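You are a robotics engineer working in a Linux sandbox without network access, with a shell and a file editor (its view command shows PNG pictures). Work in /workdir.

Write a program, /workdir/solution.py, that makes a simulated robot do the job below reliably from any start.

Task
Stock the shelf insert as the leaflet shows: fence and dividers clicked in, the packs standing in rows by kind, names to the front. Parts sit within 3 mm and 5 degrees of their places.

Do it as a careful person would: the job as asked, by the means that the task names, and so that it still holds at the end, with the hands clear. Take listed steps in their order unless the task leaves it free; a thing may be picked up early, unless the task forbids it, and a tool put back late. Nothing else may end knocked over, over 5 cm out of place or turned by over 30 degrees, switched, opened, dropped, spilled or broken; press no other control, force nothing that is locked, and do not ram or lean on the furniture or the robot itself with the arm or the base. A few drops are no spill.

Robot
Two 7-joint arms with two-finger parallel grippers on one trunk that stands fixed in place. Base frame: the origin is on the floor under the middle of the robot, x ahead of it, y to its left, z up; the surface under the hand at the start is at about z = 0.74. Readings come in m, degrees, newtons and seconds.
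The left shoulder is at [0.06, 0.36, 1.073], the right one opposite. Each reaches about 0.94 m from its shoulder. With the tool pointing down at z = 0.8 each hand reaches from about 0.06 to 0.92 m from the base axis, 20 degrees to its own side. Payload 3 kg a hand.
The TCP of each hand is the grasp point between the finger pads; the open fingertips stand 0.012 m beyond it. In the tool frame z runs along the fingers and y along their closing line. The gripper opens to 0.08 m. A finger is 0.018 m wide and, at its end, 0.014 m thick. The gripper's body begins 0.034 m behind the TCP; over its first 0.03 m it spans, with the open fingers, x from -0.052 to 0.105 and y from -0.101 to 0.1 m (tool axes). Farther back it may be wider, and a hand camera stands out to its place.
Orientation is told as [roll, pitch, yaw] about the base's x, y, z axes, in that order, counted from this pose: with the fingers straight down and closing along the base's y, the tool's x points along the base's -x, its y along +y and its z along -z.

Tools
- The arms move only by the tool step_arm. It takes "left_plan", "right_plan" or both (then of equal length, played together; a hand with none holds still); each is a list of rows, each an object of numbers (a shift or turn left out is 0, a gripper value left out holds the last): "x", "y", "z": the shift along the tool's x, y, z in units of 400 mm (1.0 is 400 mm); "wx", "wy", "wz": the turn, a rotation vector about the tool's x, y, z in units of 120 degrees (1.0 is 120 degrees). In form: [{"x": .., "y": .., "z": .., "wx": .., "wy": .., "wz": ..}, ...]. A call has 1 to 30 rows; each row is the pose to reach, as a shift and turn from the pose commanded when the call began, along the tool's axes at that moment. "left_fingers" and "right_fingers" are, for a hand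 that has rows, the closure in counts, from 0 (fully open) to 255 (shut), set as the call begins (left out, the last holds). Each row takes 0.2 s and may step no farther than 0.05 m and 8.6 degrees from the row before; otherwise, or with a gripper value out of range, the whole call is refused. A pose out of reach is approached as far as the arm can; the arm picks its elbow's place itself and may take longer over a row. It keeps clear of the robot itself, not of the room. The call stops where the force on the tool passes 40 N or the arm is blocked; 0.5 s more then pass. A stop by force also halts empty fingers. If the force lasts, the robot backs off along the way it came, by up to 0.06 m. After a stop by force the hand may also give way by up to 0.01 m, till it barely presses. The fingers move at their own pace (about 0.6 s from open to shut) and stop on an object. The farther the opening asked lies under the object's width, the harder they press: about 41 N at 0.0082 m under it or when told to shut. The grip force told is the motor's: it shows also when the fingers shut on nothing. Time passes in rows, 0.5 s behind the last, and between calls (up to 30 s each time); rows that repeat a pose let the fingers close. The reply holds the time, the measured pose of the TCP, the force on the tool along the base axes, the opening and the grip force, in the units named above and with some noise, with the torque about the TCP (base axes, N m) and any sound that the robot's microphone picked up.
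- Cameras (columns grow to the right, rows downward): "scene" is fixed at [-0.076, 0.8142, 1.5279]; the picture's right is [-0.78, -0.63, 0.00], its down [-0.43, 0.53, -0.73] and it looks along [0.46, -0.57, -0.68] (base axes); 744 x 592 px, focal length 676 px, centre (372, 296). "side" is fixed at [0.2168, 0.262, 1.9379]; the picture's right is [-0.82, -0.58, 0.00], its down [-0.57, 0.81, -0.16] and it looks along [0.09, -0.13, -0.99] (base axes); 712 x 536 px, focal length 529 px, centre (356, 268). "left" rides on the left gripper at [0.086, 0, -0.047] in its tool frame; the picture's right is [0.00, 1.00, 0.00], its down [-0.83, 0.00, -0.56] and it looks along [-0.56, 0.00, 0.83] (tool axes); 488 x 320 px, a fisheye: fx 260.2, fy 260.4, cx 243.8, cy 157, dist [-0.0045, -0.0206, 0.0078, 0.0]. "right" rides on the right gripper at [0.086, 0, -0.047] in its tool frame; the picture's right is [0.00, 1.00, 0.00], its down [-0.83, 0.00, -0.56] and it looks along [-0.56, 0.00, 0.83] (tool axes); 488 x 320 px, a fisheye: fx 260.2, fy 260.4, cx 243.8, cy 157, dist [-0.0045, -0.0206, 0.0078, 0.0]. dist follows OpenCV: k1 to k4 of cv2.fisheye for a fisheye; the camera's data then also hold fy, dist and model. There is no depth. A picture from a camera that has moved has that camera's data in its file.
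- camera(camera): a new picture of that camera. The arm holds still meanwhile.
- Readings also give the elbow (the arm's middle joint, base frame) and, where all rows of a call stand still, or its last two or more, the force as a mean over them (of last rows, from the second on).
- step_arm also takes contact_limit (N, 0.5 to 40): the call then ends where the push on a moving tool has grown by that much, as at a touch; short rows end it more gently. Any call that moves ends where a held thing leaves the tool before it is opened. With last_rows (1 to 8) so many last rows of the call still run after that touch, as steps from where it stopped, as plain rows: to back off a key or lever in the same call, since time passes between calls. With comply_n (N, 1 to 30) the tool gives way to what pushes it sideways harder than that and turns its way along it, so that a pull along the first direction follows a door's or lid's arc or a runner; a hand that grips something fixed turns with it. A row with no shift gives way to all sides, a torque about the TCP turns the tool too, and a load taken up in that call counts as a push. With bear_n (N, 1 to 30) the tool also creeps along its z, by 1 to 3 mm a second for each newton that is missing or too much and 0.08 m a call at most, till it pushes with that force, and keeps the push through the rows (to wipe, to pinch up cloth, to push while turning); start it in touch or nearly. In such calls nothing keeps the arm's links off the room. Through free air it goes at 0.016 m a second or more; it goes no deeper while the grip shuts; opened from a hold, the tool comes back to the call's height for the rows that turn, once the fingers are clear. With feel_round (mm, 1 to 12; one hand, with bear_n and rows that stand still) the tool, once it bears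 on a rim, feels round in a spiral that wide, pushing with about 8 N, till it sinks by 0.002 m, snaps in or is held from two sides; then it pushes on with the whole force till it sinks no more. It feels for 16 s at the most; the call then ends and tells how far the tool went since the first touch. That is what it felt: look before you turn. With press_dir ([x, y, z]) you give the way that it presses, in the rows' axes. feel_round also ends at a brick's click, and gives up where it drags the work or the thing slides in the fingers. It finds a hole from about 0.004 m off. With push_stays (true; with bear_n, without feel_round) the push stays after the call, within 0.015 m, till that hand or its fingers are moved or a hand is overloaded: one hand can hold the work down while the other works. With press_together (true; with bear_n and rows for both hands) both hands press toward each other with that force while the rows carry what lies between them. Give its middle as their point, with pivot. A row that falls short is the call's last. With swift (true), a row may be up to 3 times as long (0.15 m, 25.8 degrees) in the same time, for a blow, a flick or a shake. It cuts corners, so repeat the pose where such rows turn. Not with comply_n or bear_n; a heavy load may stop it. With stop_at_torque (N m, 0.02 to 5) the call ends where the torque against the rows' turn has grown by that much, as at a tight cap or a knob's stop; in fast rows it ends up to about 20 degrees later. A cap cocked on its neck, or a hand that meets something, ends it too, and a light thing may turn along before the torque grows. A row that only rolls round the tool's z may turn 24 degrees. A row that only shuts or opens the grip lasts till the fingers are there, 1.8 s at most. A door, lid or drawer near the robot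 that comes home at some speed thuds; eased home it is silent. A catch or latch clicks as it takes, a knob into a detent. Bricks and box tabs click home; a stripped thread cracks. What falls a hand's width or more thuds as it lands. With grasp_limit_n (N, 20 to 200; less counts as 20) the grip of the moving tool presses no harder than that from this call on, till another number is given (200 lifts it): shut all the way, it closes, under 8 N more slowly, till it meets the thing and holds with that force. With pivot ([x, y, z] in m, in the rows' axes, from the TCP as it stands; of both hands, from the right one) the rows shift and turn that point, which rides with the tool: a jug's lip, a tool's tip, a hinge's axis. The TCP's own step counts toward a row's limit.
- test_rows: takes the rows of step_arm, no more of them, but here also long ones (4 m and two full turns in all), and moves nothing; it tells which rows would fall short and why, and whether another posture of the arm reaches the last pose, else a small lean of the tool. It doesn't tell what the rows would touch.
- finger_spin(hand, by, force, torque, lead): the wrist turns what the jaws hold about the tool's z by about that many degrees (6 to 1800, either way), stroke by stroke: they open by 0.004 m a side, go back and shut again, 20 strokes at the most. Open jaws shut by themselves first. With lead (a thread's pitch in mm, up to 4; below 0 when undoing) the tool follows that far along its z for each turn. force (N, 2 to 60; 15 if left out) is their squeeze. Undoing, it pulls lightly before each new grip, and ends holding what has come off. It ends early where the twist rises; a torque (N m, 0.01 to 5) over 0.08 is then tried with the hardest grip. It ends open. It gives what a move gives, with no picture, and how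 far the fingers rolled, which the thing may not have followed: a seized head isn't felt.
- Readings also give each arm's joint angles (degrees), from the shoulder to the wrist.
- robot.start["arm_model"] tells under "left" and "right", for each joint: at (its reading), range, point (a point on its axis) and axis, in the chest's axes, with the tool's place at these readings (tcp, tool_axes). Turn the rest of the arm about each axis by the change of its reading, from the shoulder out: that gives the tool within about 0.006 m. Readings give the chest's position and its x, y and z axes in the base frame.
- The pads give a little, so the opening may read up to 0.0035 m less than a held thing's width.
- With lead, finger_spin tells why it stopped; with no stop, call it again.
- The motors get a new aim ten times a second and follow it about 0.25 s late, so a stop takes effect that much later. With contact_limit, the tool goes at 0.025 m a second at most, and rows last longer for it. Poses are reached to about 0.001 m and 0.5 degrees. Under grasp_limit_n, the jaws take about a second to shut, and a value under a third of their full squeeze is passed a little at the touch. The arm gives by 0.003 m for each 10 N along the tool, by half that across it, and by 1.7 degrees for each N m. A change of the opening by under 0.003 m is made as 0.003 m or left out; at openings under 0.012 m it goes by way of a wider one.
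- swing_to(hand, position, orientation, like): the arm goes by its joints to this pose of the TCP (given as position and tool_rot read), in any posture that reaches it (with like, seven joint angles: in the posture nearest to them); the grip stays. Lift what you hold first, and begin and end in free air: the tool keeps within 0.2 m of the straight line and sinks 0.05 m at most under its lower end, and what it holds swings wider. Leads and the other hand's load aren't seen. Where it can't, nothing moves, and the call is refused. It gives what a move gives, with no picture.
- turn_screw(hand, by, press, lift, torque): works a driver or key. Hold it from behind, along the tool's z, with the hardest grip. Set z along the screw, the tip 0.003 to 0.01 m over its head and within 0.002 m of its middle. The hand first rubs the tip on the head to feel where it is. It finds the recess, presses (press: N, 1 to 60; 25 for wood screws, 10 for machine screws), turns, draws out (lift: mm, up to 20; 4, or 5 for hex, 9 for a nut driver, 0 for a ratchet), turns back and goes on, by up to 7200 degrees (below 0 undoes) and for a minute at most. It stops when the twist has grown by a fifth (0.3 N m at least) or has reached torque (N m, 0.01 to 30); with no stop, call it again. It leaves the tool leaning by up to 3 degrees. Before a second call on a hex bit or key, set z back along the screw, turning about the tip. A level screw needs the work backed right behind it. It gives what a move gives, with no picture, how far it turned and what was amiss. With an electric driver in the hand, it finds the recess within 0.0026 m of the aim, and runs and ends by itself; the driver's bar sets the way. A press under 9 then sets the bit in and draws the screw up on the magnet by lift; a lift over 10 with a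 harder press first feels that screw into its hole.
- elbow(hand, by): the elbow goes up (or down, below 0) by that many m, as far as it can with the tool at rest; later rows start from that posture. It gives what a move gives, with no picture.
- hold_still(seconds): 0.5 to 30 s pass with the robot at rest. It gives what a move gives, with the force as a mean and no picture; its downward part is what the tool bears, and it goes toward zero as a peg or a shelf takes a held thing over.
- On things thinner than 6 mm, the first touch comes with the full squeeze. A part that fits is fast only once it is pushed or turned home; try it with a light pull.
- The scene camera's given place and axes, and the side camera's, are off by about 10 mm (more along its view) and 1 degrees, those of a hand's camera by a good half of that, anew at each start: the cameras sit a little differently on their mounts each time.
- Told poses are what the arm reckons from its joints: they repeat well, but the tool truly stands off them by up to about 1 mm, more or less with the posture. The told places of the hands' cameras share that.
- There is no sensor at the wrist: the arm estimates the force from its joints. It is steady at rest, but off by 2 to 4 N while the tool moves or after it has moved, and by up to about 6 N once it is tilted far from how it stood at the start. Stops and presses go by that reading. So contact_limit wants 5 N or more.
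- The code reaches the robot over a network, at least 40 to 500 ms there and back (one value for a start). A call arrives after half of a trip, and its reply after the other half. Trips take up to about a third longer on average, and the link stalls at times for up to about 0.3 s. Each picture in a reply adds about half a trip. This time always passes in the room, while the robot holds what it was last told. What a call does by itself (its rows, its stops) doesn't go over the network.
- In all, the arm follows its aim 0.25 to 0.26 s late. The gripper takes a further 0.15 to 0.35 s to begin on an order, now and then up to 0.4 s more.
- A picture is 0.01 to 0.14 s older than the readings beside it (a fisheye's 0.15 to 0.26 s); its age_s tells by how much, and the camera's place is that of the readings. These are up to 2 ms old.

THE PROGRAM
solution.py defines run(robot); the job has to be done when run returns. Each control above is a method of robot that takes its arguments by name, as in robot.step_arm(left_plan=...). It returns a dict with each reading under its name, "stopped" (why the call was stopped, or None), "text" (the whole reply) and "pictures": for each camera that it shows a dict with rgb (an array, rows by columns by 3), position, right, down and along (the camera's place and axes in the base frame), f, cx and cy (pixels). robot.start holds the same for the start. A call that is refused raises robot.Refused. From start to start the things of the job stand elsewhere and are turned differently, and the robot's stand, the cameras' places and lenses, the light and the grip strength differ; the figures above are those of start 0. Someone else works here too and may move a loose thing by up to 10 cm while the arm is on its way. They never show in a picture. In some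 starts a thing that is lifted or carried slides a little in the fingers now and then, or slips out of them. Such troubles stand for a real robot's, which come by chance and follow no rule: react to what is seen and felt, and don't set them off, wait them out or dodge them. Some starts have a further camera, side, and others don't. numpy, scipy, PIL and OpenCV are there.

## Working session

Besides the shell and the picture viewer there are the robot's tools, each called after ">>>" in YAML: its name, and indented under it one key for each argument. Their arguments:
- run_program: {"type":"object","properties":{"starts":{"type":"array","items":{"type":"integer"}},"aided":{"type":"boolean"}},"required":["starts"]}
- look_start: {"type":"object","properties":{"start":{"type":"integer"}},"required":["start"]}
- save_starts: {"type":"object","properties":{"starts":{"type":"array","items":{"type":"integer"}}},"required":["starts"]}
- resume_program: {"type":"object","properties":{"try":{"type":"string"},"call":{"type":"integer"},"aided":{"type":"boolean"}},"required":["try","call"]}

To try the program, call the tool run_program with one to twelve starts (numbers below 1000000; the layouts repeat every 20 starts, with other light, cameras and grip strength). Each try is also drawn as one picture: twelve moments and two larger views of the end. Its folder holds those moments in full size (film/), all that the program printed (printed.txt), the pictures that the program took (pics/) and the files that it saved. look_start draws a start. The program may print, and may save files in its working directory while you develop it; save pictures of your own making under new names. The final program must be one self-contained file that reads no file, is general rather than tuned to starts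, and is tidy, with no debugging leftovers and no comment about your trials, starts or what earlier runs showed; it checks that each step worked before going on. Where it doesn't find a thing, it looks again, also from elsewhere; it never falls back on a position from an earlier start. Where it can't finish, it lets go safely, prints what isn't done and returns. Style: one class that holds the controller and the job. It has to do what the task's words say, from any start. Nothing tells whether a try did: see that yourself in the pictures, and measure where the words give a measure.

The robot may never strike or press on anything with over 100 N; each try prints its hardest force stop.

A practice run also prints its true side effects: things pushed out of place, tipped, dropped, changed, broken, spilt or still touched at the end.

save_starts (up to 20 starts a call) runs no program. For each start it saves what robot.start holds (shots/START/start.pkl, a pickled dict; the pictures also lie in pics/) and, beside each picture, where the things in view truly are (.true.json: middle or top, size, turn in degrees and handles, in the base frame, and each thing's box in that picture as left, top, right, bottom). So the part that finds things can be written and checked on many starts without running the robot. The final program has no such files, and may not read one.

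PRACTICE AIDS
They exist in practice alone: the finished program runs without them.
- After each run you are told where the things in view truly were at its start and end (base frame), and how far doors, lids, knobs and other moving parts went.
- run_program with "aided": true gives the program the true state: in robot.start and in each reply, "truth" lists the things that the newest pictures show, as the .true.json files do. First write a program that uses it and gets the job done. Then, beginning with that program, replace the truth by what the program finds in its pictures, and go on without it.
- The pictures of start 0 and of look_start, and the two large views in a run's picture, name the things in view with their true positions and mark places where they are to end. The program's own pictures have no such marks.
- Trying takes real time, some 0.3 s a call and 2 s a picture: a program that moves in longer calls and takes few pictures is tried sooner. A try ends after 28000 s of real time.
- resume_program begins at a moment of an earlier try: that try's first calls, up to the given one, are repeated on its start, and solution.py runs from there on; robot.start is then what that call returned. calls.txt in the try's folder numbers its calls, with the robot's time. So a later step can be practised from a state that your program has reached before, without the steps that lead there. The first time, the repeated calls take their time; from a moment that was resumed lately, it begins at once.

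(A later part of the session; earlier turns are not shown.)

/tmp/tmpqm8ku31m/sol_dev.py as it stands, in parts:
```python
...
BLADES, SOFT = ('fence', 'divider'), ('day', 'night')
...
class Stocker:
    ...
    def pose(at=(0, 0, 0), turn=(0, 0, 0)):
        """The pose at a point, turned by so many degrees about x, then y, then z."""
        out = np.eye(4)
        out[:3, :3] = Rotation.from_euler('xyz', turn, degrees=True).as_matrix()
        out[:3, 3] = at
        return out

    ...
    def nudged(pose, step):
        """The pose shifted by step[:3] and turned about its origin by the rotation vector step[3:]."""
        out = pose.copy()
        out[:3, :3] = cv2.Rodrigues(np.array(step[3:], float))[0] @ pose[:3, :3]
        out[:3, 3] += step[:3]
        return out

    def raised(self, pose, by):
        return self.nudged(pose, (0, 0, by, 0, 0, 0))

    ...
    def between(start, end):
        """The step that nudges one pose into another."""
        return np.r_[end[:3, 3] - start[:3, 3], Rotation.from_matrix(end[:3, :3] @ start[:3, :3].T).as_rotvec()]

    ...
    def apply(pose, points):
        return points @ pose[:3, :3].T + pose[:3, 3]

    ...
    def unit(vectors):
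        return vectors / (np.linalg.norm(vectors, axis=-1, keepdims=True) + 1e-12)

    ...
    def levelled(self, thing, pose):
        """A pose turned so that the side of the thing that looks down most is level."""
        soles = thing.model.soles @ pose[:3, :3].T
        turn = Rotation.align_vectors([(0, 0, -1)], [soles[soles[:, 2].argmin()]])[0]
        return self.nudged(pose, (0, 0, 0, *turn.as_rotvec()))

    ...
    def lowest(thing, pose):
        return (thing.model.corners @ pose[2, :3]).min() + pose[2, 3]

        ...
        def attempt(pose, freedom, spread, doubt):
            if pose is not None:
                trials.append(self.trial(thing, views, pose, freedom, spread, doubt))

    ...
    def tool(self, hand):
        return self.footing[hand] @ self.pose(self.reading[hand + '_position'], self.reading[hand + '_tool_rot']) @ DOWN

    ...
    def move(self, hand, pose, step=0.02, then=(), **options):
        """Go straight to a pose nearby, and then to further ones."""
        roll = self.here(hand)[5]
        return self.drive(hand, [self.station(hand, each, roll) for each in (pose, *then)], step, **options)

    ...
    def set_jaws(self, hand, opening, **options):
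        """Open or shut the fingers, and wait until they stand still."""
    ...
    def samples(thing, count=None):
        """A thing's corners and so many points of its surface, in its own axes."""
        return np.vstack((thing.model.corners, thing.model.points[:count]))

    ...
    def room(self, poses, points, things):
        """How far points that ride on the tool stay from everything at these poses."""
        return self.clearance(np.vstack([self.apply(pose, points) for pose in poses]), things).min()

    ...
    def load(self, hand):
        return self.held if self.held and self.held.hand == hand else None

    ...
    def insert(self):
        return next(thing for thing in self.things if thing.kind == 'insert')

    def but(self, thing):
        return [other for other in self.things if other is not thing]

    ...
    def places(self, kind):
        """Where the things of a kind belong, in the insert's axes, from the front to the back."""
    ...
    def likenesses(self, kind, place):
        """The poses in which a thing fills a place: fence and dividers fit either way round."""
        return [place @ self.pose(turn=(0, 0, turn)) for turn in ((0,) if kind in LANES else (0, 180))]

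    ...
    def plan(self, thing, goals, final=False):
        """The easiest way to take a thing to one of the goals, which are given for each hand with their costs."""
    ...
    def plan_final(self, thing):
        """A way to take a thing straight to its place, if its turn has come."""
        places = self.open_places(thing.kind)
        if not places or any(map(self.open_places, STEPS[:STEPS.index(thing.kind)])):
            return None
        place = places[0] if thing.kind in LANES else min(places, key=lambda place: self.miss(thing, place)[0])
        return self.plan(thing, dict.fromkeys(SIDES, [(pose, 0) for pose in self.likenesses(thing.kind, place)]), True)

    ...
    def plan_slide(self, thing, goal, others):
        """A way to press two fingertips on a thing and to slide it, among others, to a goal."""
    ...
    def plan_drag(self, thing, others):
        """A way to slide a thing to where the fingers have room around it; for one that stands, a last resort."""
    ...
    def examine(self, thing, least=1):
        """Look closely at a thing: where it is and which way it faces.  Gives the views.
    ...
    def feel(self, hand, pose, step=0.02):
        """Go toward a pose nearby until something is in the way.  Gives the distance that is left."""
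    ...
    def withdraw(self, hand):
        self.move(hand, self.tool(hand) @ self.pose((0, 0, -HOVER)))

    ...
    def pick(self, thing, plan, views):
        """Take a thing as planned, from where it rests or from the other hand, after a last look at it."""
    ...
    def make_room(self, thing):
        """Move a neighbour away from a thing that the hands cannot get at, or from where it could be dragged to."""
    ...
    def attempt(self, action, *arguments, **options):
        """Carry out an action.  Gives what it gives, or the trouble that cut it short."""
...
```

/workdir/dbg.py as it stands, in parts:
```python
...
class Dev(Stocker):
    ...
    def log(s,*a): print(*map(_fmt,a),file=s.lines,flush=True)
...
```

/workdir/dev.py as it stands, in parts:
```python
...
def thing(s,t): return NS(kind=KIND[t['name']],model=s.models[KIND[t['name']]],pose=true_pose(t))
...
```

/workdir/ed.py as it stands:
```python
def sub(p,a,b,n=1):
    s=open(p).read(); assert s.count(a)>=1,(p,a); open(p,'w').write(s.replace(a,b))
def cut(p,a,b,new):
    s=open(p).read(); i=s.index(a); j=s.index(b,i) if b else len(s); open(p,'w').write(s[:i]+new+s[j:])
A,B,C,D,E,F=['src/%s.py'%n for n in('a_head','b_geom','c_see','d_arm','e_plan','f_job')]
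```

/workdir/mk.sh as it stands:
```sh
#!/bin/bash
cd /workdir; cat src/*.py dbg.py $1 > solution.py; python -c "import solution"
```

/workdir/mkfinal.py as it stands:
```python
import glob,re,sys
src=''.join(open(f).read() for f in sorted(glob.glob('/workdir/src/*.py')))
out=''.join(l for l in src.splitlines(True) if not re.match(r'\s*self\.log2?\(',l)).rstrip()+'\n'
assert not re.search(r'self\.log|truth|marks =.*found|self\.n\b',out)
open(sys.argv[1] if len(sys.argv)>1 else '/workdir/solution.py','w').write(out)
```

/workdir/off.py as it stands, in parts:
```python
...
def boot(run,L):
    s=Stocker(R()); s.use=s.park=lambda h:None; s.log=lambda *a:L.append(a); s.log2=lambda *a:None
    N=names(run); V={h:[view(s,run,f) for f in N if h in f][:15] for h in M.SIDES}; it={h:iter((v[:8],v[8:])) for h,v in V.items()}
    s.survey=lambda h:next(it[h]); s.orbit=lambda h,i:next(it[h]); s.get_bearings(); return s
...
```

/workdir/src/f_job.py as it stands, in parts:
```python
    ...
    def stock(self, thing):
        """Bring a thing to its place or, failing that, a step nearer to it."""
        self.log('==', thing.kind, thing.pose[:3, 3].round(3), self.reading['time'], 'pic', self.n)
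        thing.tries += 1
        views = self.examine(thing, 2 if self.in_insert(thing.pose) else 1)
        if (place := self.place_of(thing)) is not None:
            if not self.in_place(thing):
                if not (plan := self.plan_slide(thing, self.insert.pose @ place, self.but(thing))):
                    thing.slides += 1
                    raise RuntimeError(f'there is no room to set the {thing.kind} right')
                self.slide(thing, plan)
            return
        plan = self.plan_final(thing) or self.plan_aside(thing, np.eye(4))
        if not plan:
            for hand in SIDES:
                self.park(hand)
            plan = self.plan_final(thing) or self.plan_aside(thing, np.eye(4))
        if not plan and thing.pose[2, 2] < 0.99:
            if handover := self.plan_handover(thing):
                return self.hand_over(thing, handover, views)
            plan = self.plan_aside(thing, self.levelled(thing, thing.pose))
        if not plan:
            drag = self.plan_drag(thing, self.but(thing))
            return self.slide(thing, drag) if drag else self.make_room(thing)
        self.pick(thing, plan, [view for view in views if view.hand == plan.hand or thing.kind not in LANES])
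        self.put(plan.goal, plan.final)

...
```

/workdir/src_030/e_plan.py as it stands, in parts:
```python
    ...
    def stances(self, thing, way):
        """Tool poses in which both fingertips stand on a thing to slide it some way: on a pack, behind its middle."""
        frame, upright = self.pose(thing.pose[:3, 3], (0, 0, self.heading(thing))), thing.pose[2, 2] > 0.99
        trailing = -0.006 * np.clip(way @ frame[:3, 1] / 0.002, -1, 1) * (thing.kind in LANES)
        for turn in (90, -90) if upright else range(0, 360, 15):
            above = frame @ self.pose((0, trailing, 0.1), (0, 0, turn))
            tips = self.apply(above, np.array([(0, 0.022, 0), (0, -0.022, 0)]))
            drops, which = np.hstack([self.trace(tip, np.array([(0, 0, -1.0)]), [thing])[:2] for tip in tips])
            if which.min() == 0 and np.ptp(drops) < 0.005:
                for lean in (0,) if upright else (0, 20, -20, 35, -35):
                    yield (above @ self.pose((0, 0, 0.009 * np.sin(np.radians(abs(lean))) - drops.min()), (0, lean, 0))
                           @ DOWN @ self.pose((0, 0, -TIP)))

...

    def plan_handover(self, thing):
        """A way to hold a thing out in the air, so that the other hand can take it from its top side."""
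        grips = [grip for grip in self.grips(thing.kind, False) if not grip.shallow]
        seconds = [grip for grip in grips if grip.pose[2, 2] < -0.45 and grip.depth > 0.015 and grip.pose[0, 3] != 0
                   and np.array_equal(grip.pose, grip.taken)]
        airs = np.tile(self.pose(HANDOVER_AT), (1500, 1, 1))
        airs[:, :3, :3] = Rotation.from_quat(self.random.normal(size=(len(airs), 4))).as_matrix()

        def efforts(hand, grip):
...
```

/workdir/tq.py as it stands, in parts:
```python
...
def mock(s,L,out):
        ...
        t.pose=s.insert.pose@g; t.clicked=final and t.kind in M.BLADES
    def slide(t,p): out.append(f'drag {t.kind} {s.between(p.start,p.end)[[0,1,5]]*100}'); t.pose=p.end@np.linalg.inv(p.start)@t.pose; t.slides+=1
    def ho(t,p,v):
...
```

```bash
cd /workdir; cp -r src src_032; python - <<'E'
from ed import *
sub(E,"""            tips = self.apply(above, np.array([(0, 0.022, 0), (0, -0.022, 0)]))
""","""            tips = self.apply(above, np.array(list(product((0, -0.009, 0.009), (0.022, -0.022), (0,)))))
""")
sub(E,"""            if which.min() == 0 and np.ptp(drops) < 0.005:""","""            if which[:2].min() == 0 and np.ptp(drops[:2]) < 0.005:""")
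sub(E,"""    def plan_handover(self, thing):""",'''    def plan_topple(self, thing):
        """A way to draw a fence or divider that leans on something away from it and down, until it lies flat."""
        upward, others = thing.pose[:3, 2], self.but(thing)
        if thing.kind not in BLADES or abs(thing.pose[2, 0]) > 0.2 or not 0.2 < abs(upward[2]) < 0.97:
            return None
        level = self.unit(upward * (1, 1, 0))
        turn = Rotation.align_vectors([level], [upward])[0].as_rotvec()
        for distance in 0.03, 0.02:
            flat = self.levelled(thing, self.nudged(thing.pose, (*-np.sign(upward[2]) * distance * level, *turn)))
            flat = self.raised(flat, self.lowest(thing, thing.pose) - self.lowest(thing, flat))
            shifted = self.nudged(thing.pose, (*(flat - thing.pose)[:3, 3], 0, 0, 0))
            if self.room([self.raised(flat, 0.004)], self.samples(thing, 500), others) > -0.001:
                if plan := self.plan_slide(thing, shifted, others):
                    plan.goal = flat
                    return plan
        return None

    def plan_handover(self, thing):''')
sub(F,"drag = self.plan_drag(thing, self.but(thing))\n","drag = self.plan_topple(thing) or self.plan_drag(thing, self.but(thing))\n")
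sub('tq.py',"t.pose=p.end@np.linalg.inv(p.start)@t.pose;","t.pose=p.goal;")
E
sed -i 's/jobs=\[(n,k,0) for k in (.divider.,.fence.) for n in sorted(RUN)\]/jobs=[(0,"divider",0),(2,"divider",0),(16,"divider",0)]+[(n,"fence",0) for n in sorted(RUN)]/' s13.py; OMP_NUM_THREADS=1 timeout 100 python s13.py
```

```text
(0, 'divider', 0) 204 ok ['drag[-0.01  3.    0.  ]', 'aside', 'drag[ 0.   2.6 -0. ]', 'handover'] 30
(2, 'divider', 0) 221 ok ['drag[-0.03  3.   -0.  ]', 'handover'] 8
(16, 'divider', 0) 55 ok ['drag[-0.02  3.   -0.  ]', 'aside', 'aside', 'handover'] 52
(0, 'fence', 0) -43 ok ['drag[ 3.    0.07 -0.  ]', 'drag[-0.4   0.69 -0.  ]', 'handover'] 14
(1, 'fence', 0) -52 ok ['drag[ 3.    0.08 -0.  ]', 'drag[-0.69  0.4   0.  ]', 'handover'] 13
(2, 'fence', 0) -43 ok ['drag[ 3.   -0.05 -0.  ]', 'drag[-0.4   0.69  0.  ]', 'handover'] 16
(3, 'fence', 0) -44 ok ['drag[ 3.   -0.01  0.  ]', 'handover'] 11
```

```bash
cd /workdir; python mkfinal.py final_037.py; awk 'length>120' final_037.py; cat > xk.py <<'E'
def experiment(s):
    s.__dict__.update(pickle.load(open('/workdir/runs/030_start1054/boot.pkl','rb')))
    for t in s.things: t.model=s.models[t.kind]
    f=[t for t in s.things if t.kind=='fence'][0]; f.pose=s.insert.pose@s.places('fence')[0]; f.clicked=True
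    ds=sorted([t for t in s.things if t.kind=='divider'],key=lambda t:t.pose[1,3]); d=ds[1]; ds[0].tries=5
    s.attempt(s.recover)
    v=s.examine(d); p=s.plan_final(d); s.pick(d,p,v)
    g=s.pose((.503,.1875,.768),(26,0,1)); g=min(s.likenesses('divider',g),key=lambda q:np.linalg.norm(s.between(q,d.pose)[3:]))
    pose=g@d.grip.pose; s.move(p.hand,s.raised(s.tool(p.hand),.015),.005); s.move(p.hand,s.raised(pose,.012),.005); s.feel(p.hand,pose,.003)
    s.held=None; s.set_jaws(p.hand,.014); s.withdraw(p.hand); d.pose=g
    for k in range(3):
        s.examine(d); s.log('TRUTH',[(t['centre'],t['tilt']) for t in s.fresh if 'divider' in t['name']])
        q=s.plan_topple(d); s.log('topple',bool(q))
        if not q: break
        s.attempt(s.slide,d,q); s.log('after',d.pose[:3,3],d.pose[:3,2],'TRUTH',[(t['centre'],t['tilt']) for t in s.fresh if 'divider' in t['name']])
        if abs(d.pose[2,2])<.2: break
E
./mk.sh xk.py
```

```text
(no output)
```

>>> resume_program:
  try: "030_start1054"
  call: 102
  aided: true

```text
start 1054: the program ran to its end; ended at 264 s after 48 calls; force stops 0; side effects: none; picture: runs/037_start1054/film.png
truly, at the start (base frame, m): small day pack middle [0.333, 0.248, 0.779], turned -174.0 degrees; slim liner carton middle [0.605, 0.293, 0.774], turned 0.0 degrees; small night pack middle [0.37, 0.397, 0.779], turned 21.0 degrees; small day pack middle [0.461, 0.293, 0.779], turned 166.0 degrees; slim liner carton middle [0.349, 0.579, 0.774], turned -140.0 degrees; small day pack middle [0.613, 0.42, 0.779], turned 20.0 degrees; small night pack middle [0.345, -0.284, 0.779], turned -176.0 degrees; small day pack middle [0.479, -0.283, 0.779], turned -172.0 degrees; slim liner carton middle [0.626,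 -0.396, 0.774], turned -13.0 degrees; small day pack middle [0.487, -0.371, 0.779], turned -10.0 degrees; small night pack middle [0.34, -0.457, 0.779], turned 168.0 degrees; slim liner carton middle [0.489, -0.507, 0.774], turned -154.0 degrees; front fence middle [0.595, -0.08, 0.758], turned -89.0 degrees; lane divider middle [0.503, 0.205, 0.766], turned -91.0 degrees; lane divider middle [0.469, -0.212, 0.766], turned -91.0 degrees; shelf insert leaflet middle [0.751, -0.068, 0.873], turned -87.0 degrees
truly, at the end (base frame, m): small day pack middle [0.333, 0.248, 0.779], turned -174.0 degrees; slim liner carton middle [0.605, 0.293, 0.774], turned 0.0 degrees; small night pack middle [0.37, 0.397, 0.779], turned 21.0 degrees; small day pack middle [0.461, 0.293, 0.779], turned 166.0 degrees; slim liner carton middle [0.349, 0.579, 0.774], turned -140.0 degrees; small day pack middle [0.613, 0.42, 0.779], turned 20.0 degrees; small night pack middle [0.345, -0.284, 0.779], turned -176.0 degrees; small day pack middle [0.479, -0.283, 0.779], turned -172.0 degrees; slim liner carton middle [0.626, -0.396, 0.774], turned -13.0 degrees; small day pack middle [0.487, -0.371, 0.779], turned -10.0 degrees; small night pack middle [0.34, -0.457, 0.779], turned 168.0 degrees; slim liner carton middle [0.489, -0.507, 0.774], turned -154.0 degrees; front fence middle [0.343, 0.0, 0.766], turned -90.0 degrees; lane divider middle [0.501, 0.192, 0.761], turned -87.0 degrees; lane divider middle [0.469, -0.212, 0.766], turned -91.0 degrees; shelf insert middle [0.435, 0.0, 0.761], turned -90.0 degrees
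```

```bash
cd /workdir; cp final_037.py solution.py; d=$(ls -dt runs/* | head -1); echo $d; cut -c1-200 $d/log.txt | head -70
```

```text
runs/037_start1054
/workdir/runs/037_start1054
examine divider (0.8 0.84 1 0.23 True 0) inf err[0.7 0.1 0 0.4]
examine divider (0.79 0.83 1 0.45 True 0) inf err[0.4 0.4 0 0.4]
plan left -0.27 0 0.004 0.011 [0 0 0.027] [0 0 -1] [(0 0 -1) (0.454 0.057 0.801)]
hover (0.81 0.85 1 0.6 True 0) err[0.3 0.4 0 0.4] [-0.1 0.1 0 0 0 0]
took 0.0034
examine divider (0.91 0.94 0.69 0.37 True 0) inf err[-0.6 0.4 -1.9 0.6]tilt29
examine divider (0.92 0.94 0.69 0.72 True 0) inf err[-0.4 0.4 -1.9 0.6]tilt29
examine divider (0.92 0.94 0.68 1 True 0) inf err[-0.2 0.3 -2.2 0.5]tilt29
TRUTH (((0.503 0.183 0.766) 29) ((0.469 -0.212 0.766) 0))
topple True
slide [-0.5 30 -21.9 -0 -0 0] -0.0028 (-1.5 0.6 1.6)
SLID (0.74 0.81 0.52 0.63 True 0) err[0.4 -0.2 -3.1 -0.3]tilt52
after [0.5014 0.1918 0.7579] [0.04042 -0.8727 0.4867] TRUTH (((0.501 0.192 0.761) 52) ((0.469 -0.212 0.766) 0))
examine divider (0.84 0.89 0.64 0.43 True 0) inf err[-0 0.5 -1.8 -0.2]tilt52
examine divider (0.83 0.88 0.63 0.85 True 0) inf err[0.7 0.5 -1.3 -0.4]tilt52
examine divider (0.85 0.9 0.64 1.23 True 0) inf err[0.9 0.3 -1.7 -0.3]tilt52
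TRUTH (((0.501 0.192 0.761) 52) ((0.469 -0.212 0.766) 0))
topple False
end 263.6 10 10.05
```

```bash
cd /workdir; python - <<'E'
from ed import *
sub(E,"""        for distance in 0.03, 0.02:
""","""        slope = abs(upward[2]) / (upward @ level)  # by which the fingertips' edges meet it above its middle
        for distance in 0.008, 0.013, 0.019, 0.026:
""")
sub(E,"""            shifted = self.nudged(thing.pose, (*(flat - thing.pose)[:3, 3], 0, 0, 0))
            if self.room([self.raised(flat, 0.004)], self.samples(thing, 500), others) > -0.001:
""","""            shifted = self.raised(self.nudged(thing.pose, (*(flat - thing.pose)[:3, 3], 0, 0, 0)), 0.004 - 0.009 * slope)
            if self.room([self.raised(flat, 0.004)], self.samples(thing, 500), others) > 0.001:
""")
sub(E,"""            shifted = self.raised(self.nudged(thing.pose, (*(flat - thing.pose)[:3, 3], 0, 0, 0)), 0.004 - 0.009 * slope)
""","""            way = (flat - thing.pose)[:3, 3] + (0, 0, 0.004 - 0.009 * slope)
""")
sub(E,"self.plan_slide(thing, shifted, others)","self.plan_slide(thing, self.nudged(thing.pose, (*way, 0, 0, 0)), others)")
sub('xk.py',"""        q=s.plan_topple(d);""","""        s.things=[t for t in s.things]; q=s.plan_topple(d)
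        if not q: s.make_room(d); s.examine(d); q=s.plan_topple(d)
        pass;""")
E
python mkfinal.py final_038.py; awk 'length>120' final_038.py; ./mk.sh xk.py
```

```text
(no output)
```

>>> resume_program:
  try: "030_start1054"
  call: 102
  aided: true

```text
start 1054: the program ran to its end; ended at 260 s after 40 calls; force stops 0; side effects: none; picture: runs/038_start1054/film.png
truly, at the start (base frame, m): small day pack middle [0.333, 0.248, 0.779], turned -174.0 degrees; slim liner carton middle [0.605, 0.293, 0.774], turned 0.0 degrees; small night pack middle [0.37, 0.397, 0.779], turned 21.0 degrees; small day pack middle [0.461, 0.293, 0.779], turned 166.0 degrees; slim liner carton middle [0.349, 0.579, 0.774], turned -140.0 degrees; small day pack middle [0.613, 0.42, 0.779], turned 20.0 degrees; small night pack middle [0.345, -0.284, 0.779], turned -176.0 degrees; small day pack middle [0.479, -0.283, 0.779], turned -172.0 degrees; slim liner carton middle [0.626, -0.396, 0.774], turned -13.0 degrees; small day pack middle [0.487, -0.371, 0.779], turned -10.0 degrees; small night pack middle [0.34, -0.457, 0.779], turned 168.0 degrees; slim liner carton middle [0.489, -0.507, 0.774], turned -154.0 degrees; front fence middle [0.595, -0.08, 0.758], turned -89.0 degrees; lane divider middle [0.503, 0.205, 0.766], turned -91.0 degrees; lane divider middle [0.469, -0.212, 0.766], turned -91.0 degrees; shelf insert leaflet middle [0.751, -0.068, 0.873], turned -87.0 degrees
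truly, at the end (base frame, m): small day pack middle [0.333, 0.248, 0.779], turned -174.0 degrees; slim liner carton middle [0.605, 0.293, 0.774], turned 0.0 degrees; small night pack middle [0.37, 0.397, 0.779], turned 21.0 degrees; small day pack middle [0.461, 0.293, 0.779], turned 166.0 degrees; slim liner carton middle [0.349, 0.579, 0.774], turned -140.0 degrees; small day pack middle [0.613, 0.42, 0.779], turned 20.0 degrees; small night pack middle [0.345, -0.284, 0.779], turned -176.0 degrees; small day pack middle [0.479, -0.283, 0.779], turned -172.0 degrees; slim liner carton middle [0.626, -0.396, 0.774], turned -13.0 degrees; small day pack middle [0.487, -0.371, 0.779], turned -10.0 degrees; small night pack middle [0.34, -0.457, 0.779], turned 168.0 degrees; slim liner carton middle [0.489, -0.507, 0.774], turned -154.0 degrees; front fence middle [0.343, 0.0, 0.766], turned -90.0 degrees; lane divider middle [0.501, 0.204, 0.745], turned 90.0 degrees; lane divider middle [0.469, -0.212, 0.766], turned -91.0 degrees; shelf insert middle [0.435, 0.0, 0.761], turned -90.0 degrees
```

```bash
cd /workdir; cp final_038.py solution.py; d=$(ls -dt runs/* | head -1); echo $d; cut -c1-200 $d/log.txt | head -70; OMP_NUM_THREADS=1 timeout 60 python s13.py
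```

```text
runs/038_start1054
/workdir/runs/038_start1054
examine divider (0.77 0.82 1 0.23 True 0) inf err[0.7 0.2 0 0.4]
examine divider (0.78 0.83 1 0.45 True 0) inf err[0.5 0.3 0 0.4]
plan left -0.27 0 0.004 0.011 [0 0 0.027] [0 0 -1] [(0 0 -1) (0.454 0.057 0.801)]
hover (0.8 0.84 1 0.6 True 0) err[0.5 0.4 0 0.3] [-0 0 0 0 0 -0]
took 0.0034
examine divider (0.91 0.94 0.67 0.37 True 0) inf err[0.4 -0.2 -1.9 0.6]tilt31
examine divider (0.91 0.94 0.68 0.73 True 0) inf err[0.5 -0.1 -1.8 0.6]tilt31
examine divider (0.91 0.94 0.67 1.02 True 0) inf err[0.7 -0.1 -1.8 0.4]tilt31
TRUTH (((0.502 0.184 0.766) 31) ((0.469 -0.212 0.766) 0))
topple True
slide [-0.3 19 -34.7 0 -0 0] -0.0022 (-0.3 -0.1 0.3)
SLID (0.9 0.91 0.76 0.56 True 0) err[-1.2 -0.8 0.3 0]tilt97
after [0.4998 0.2032 0.7453] [0.0002856 -0.9916 -0.1293] TRUTH (((0.501 0.204 0.745) 97) ((0.469 -0.212 0.766) 0))
end 259.3 7 5.477
(0, 'divider', 0) 204 FAIL ['aside', 'aside', 'aside', 'aside', 'there'] 36
(2, 'divider', 0) 221 ok ['drag[-0.01  1.3  -0.  ]', 'drag[  0.85   1.47 -30.  ]', 'handover'] 14
(16, 'divider', 0) 55 ok ['drag[-0.01  1.9  -0.  ]', 'aside', 'aside', 'handover'] 45
(0, 'fence', 0) -43 ok ['drag[ 0.8   0.02 -0.  ]', 'handover'] 11
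(1, 'fence', 0) -52 ok ['drag[ 0.8   0.02 -0.  ]', 'handover'] 9
```

```bash
cd /workdir; python mkfinal.py; cmp solution.py final_038.py; python -c "import solution"; awk 'length>120' solution.py; grep -n "open(\|pickle\|self.log\|truth" solution.py; diff final_029.py solution.py
```

```text
593a594,597
>     @staticmethod
>     def lowest(thing, pose):
>         return (thing.model.corners @ pose[2, :3]).min() + pose[2, 3]
> 
602c606
<         gap = min((self.apply(pose, thing.model.corners)[:, 2].min() - TABLE_Z - floor for floor in floors), key=abs)
---
>         gap = min((self.lowest(thing, pose) - TABLE_Z - floor for floor in floors), key=abs)
604a609,612
>     def sunk(self, thing):
>         """Whether a thing's pose reaches into the insert, as when it seems to lie flat but leans on the rim."""
>         return self.room([thing.pose], self.samples(thing, 300), [self.insert]) < -0.0035
> 
610a619,620
>         if freedom is LEVEL and thing.kind in STEPS and self.sunk(thing):
>             share /= 2
634a645,648
>         def rolled(roll):
>             pose = self.pose(start[:3, 3], (roll, 0, np.degrees(np.arctan2(start[1, 0], start[0, 0]))))
>             return self.raised(pose, self.lowest(thing, start) - self.lowest(thing, pose))
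> 
640d653
<             heading = np.degrees(np.arctan2(start[1, 0], start[0, 0]))
642c655
<                 attempt(self.settled(thing, self.pose(start[:3, 3], (roll, 0, heading)), 0.03), LEVEL, 0.007, 0.03)
---
>                 attempt(self.settled(thing, rolled(roll), 0.03), LEVEL, 0.007, 0.03)
649a663,664
>             for roll in (30, -30, 60, -60) if thing.kind in BLADES else ():
>                 attempt(rolled(roll), FREE, 0.006, 0.33)
1406c1421
<             tips = self.apply(above, np.array([(0, 0.022, 0), (0, -0.022, 0)]))
---
>             tips = self.apply(above, np.array(list(product((0, -0.009, 0.009), (0.022, -0.022), (0,)))))
1408c1423
<             if which.min() == 0 and np.ptp(drops) < 0.005:
---
>             if which[:2].min() == 0 and np.ptp(drops[:2]) < 0.005:
1457a1473,1490
>     def plan_topple(self, thing):
>         """A way to draw a fence or divider that leans on something away from it and down, until it lies flat."""
>         upward, others = thing.pose[:3, 2], self.but(thing)
>         if thing.kind not in BLADES or abs(thing.pose[2, 0]) > 0.2 or not 0.2 < abs(upward[2]) < 0.97:
>             return None
>         level = self.unit(upward * (1, 1, 0))
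>         turn = Rotation.align_vectors([level], [upward])[0].as_rotvec()
>         slope = abs(upward[2]) / (upward @ level)  # by which the fingertips' edges meet it above its middle
>         for distance in 0.008, 0.013, 0.019, 0.026:
>             flat = self.levelled(thing, self.nudged(thing.pose, (*-np.sign(upward[2]) * distance * level, *turn)))
>             flat = self.raised(flat, self.lowest(thing, thing.pose) - self.lowest(thing, flat))
>             way = (flat - thing.pose)[:3, 3] + (0, 0, 0.004 - 0.009 * slope)
>             if self.room([self.raised(flat, 0.004)], self.samples(thing, 500), others) > 0.001:
>                 if plan := self.plan_slide(thing, self.nudged(thing.pose, (*way, 0, 0, 0)), others):
>                     plan.goal = flat
>                     return plan
>         return None
> 
1499c1532,1535
<         """Look closely at a thing, at least so many times: where it is and which way it faces.  Gives the views."""
---
>         """Look closely at a thing: where it is and which way it faces.  Gives the views.
> 
>         It takes at least so many of them, and more if the thing has fallen or the last steps came to nothing.
>         """
1515c1551,1552
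<             if margin > 0.025 and len(views) >= max(least, 1 if upright and thing.kind in LANES else 2):
---
>             needed = max(least, (1 if upright else 2) + (thing.kind in BLADES)) + self.setbacks
>             if margin > 0.025 and len(views) >= min(needed, 4):
1743c1780
<             drag = self.plan_drag(thing, self.but(thing))
---
>             drag = self.plan_topple(thing) or self.plan_drag(thing, self.but(thing))
1805,1806c1842
<             lowest = self.apply(thing.pose, thing.model.corners)[:, 2].min()
<             self.feel(thing.hand, self.raised(self.tool(thing.hand), TABLE_Z - lowest))
---
>             self.feel(thing.hand, self.raised(self.tool(thing.hand), TABLE_Z - self.lowest(thing, thing.pose)))
```

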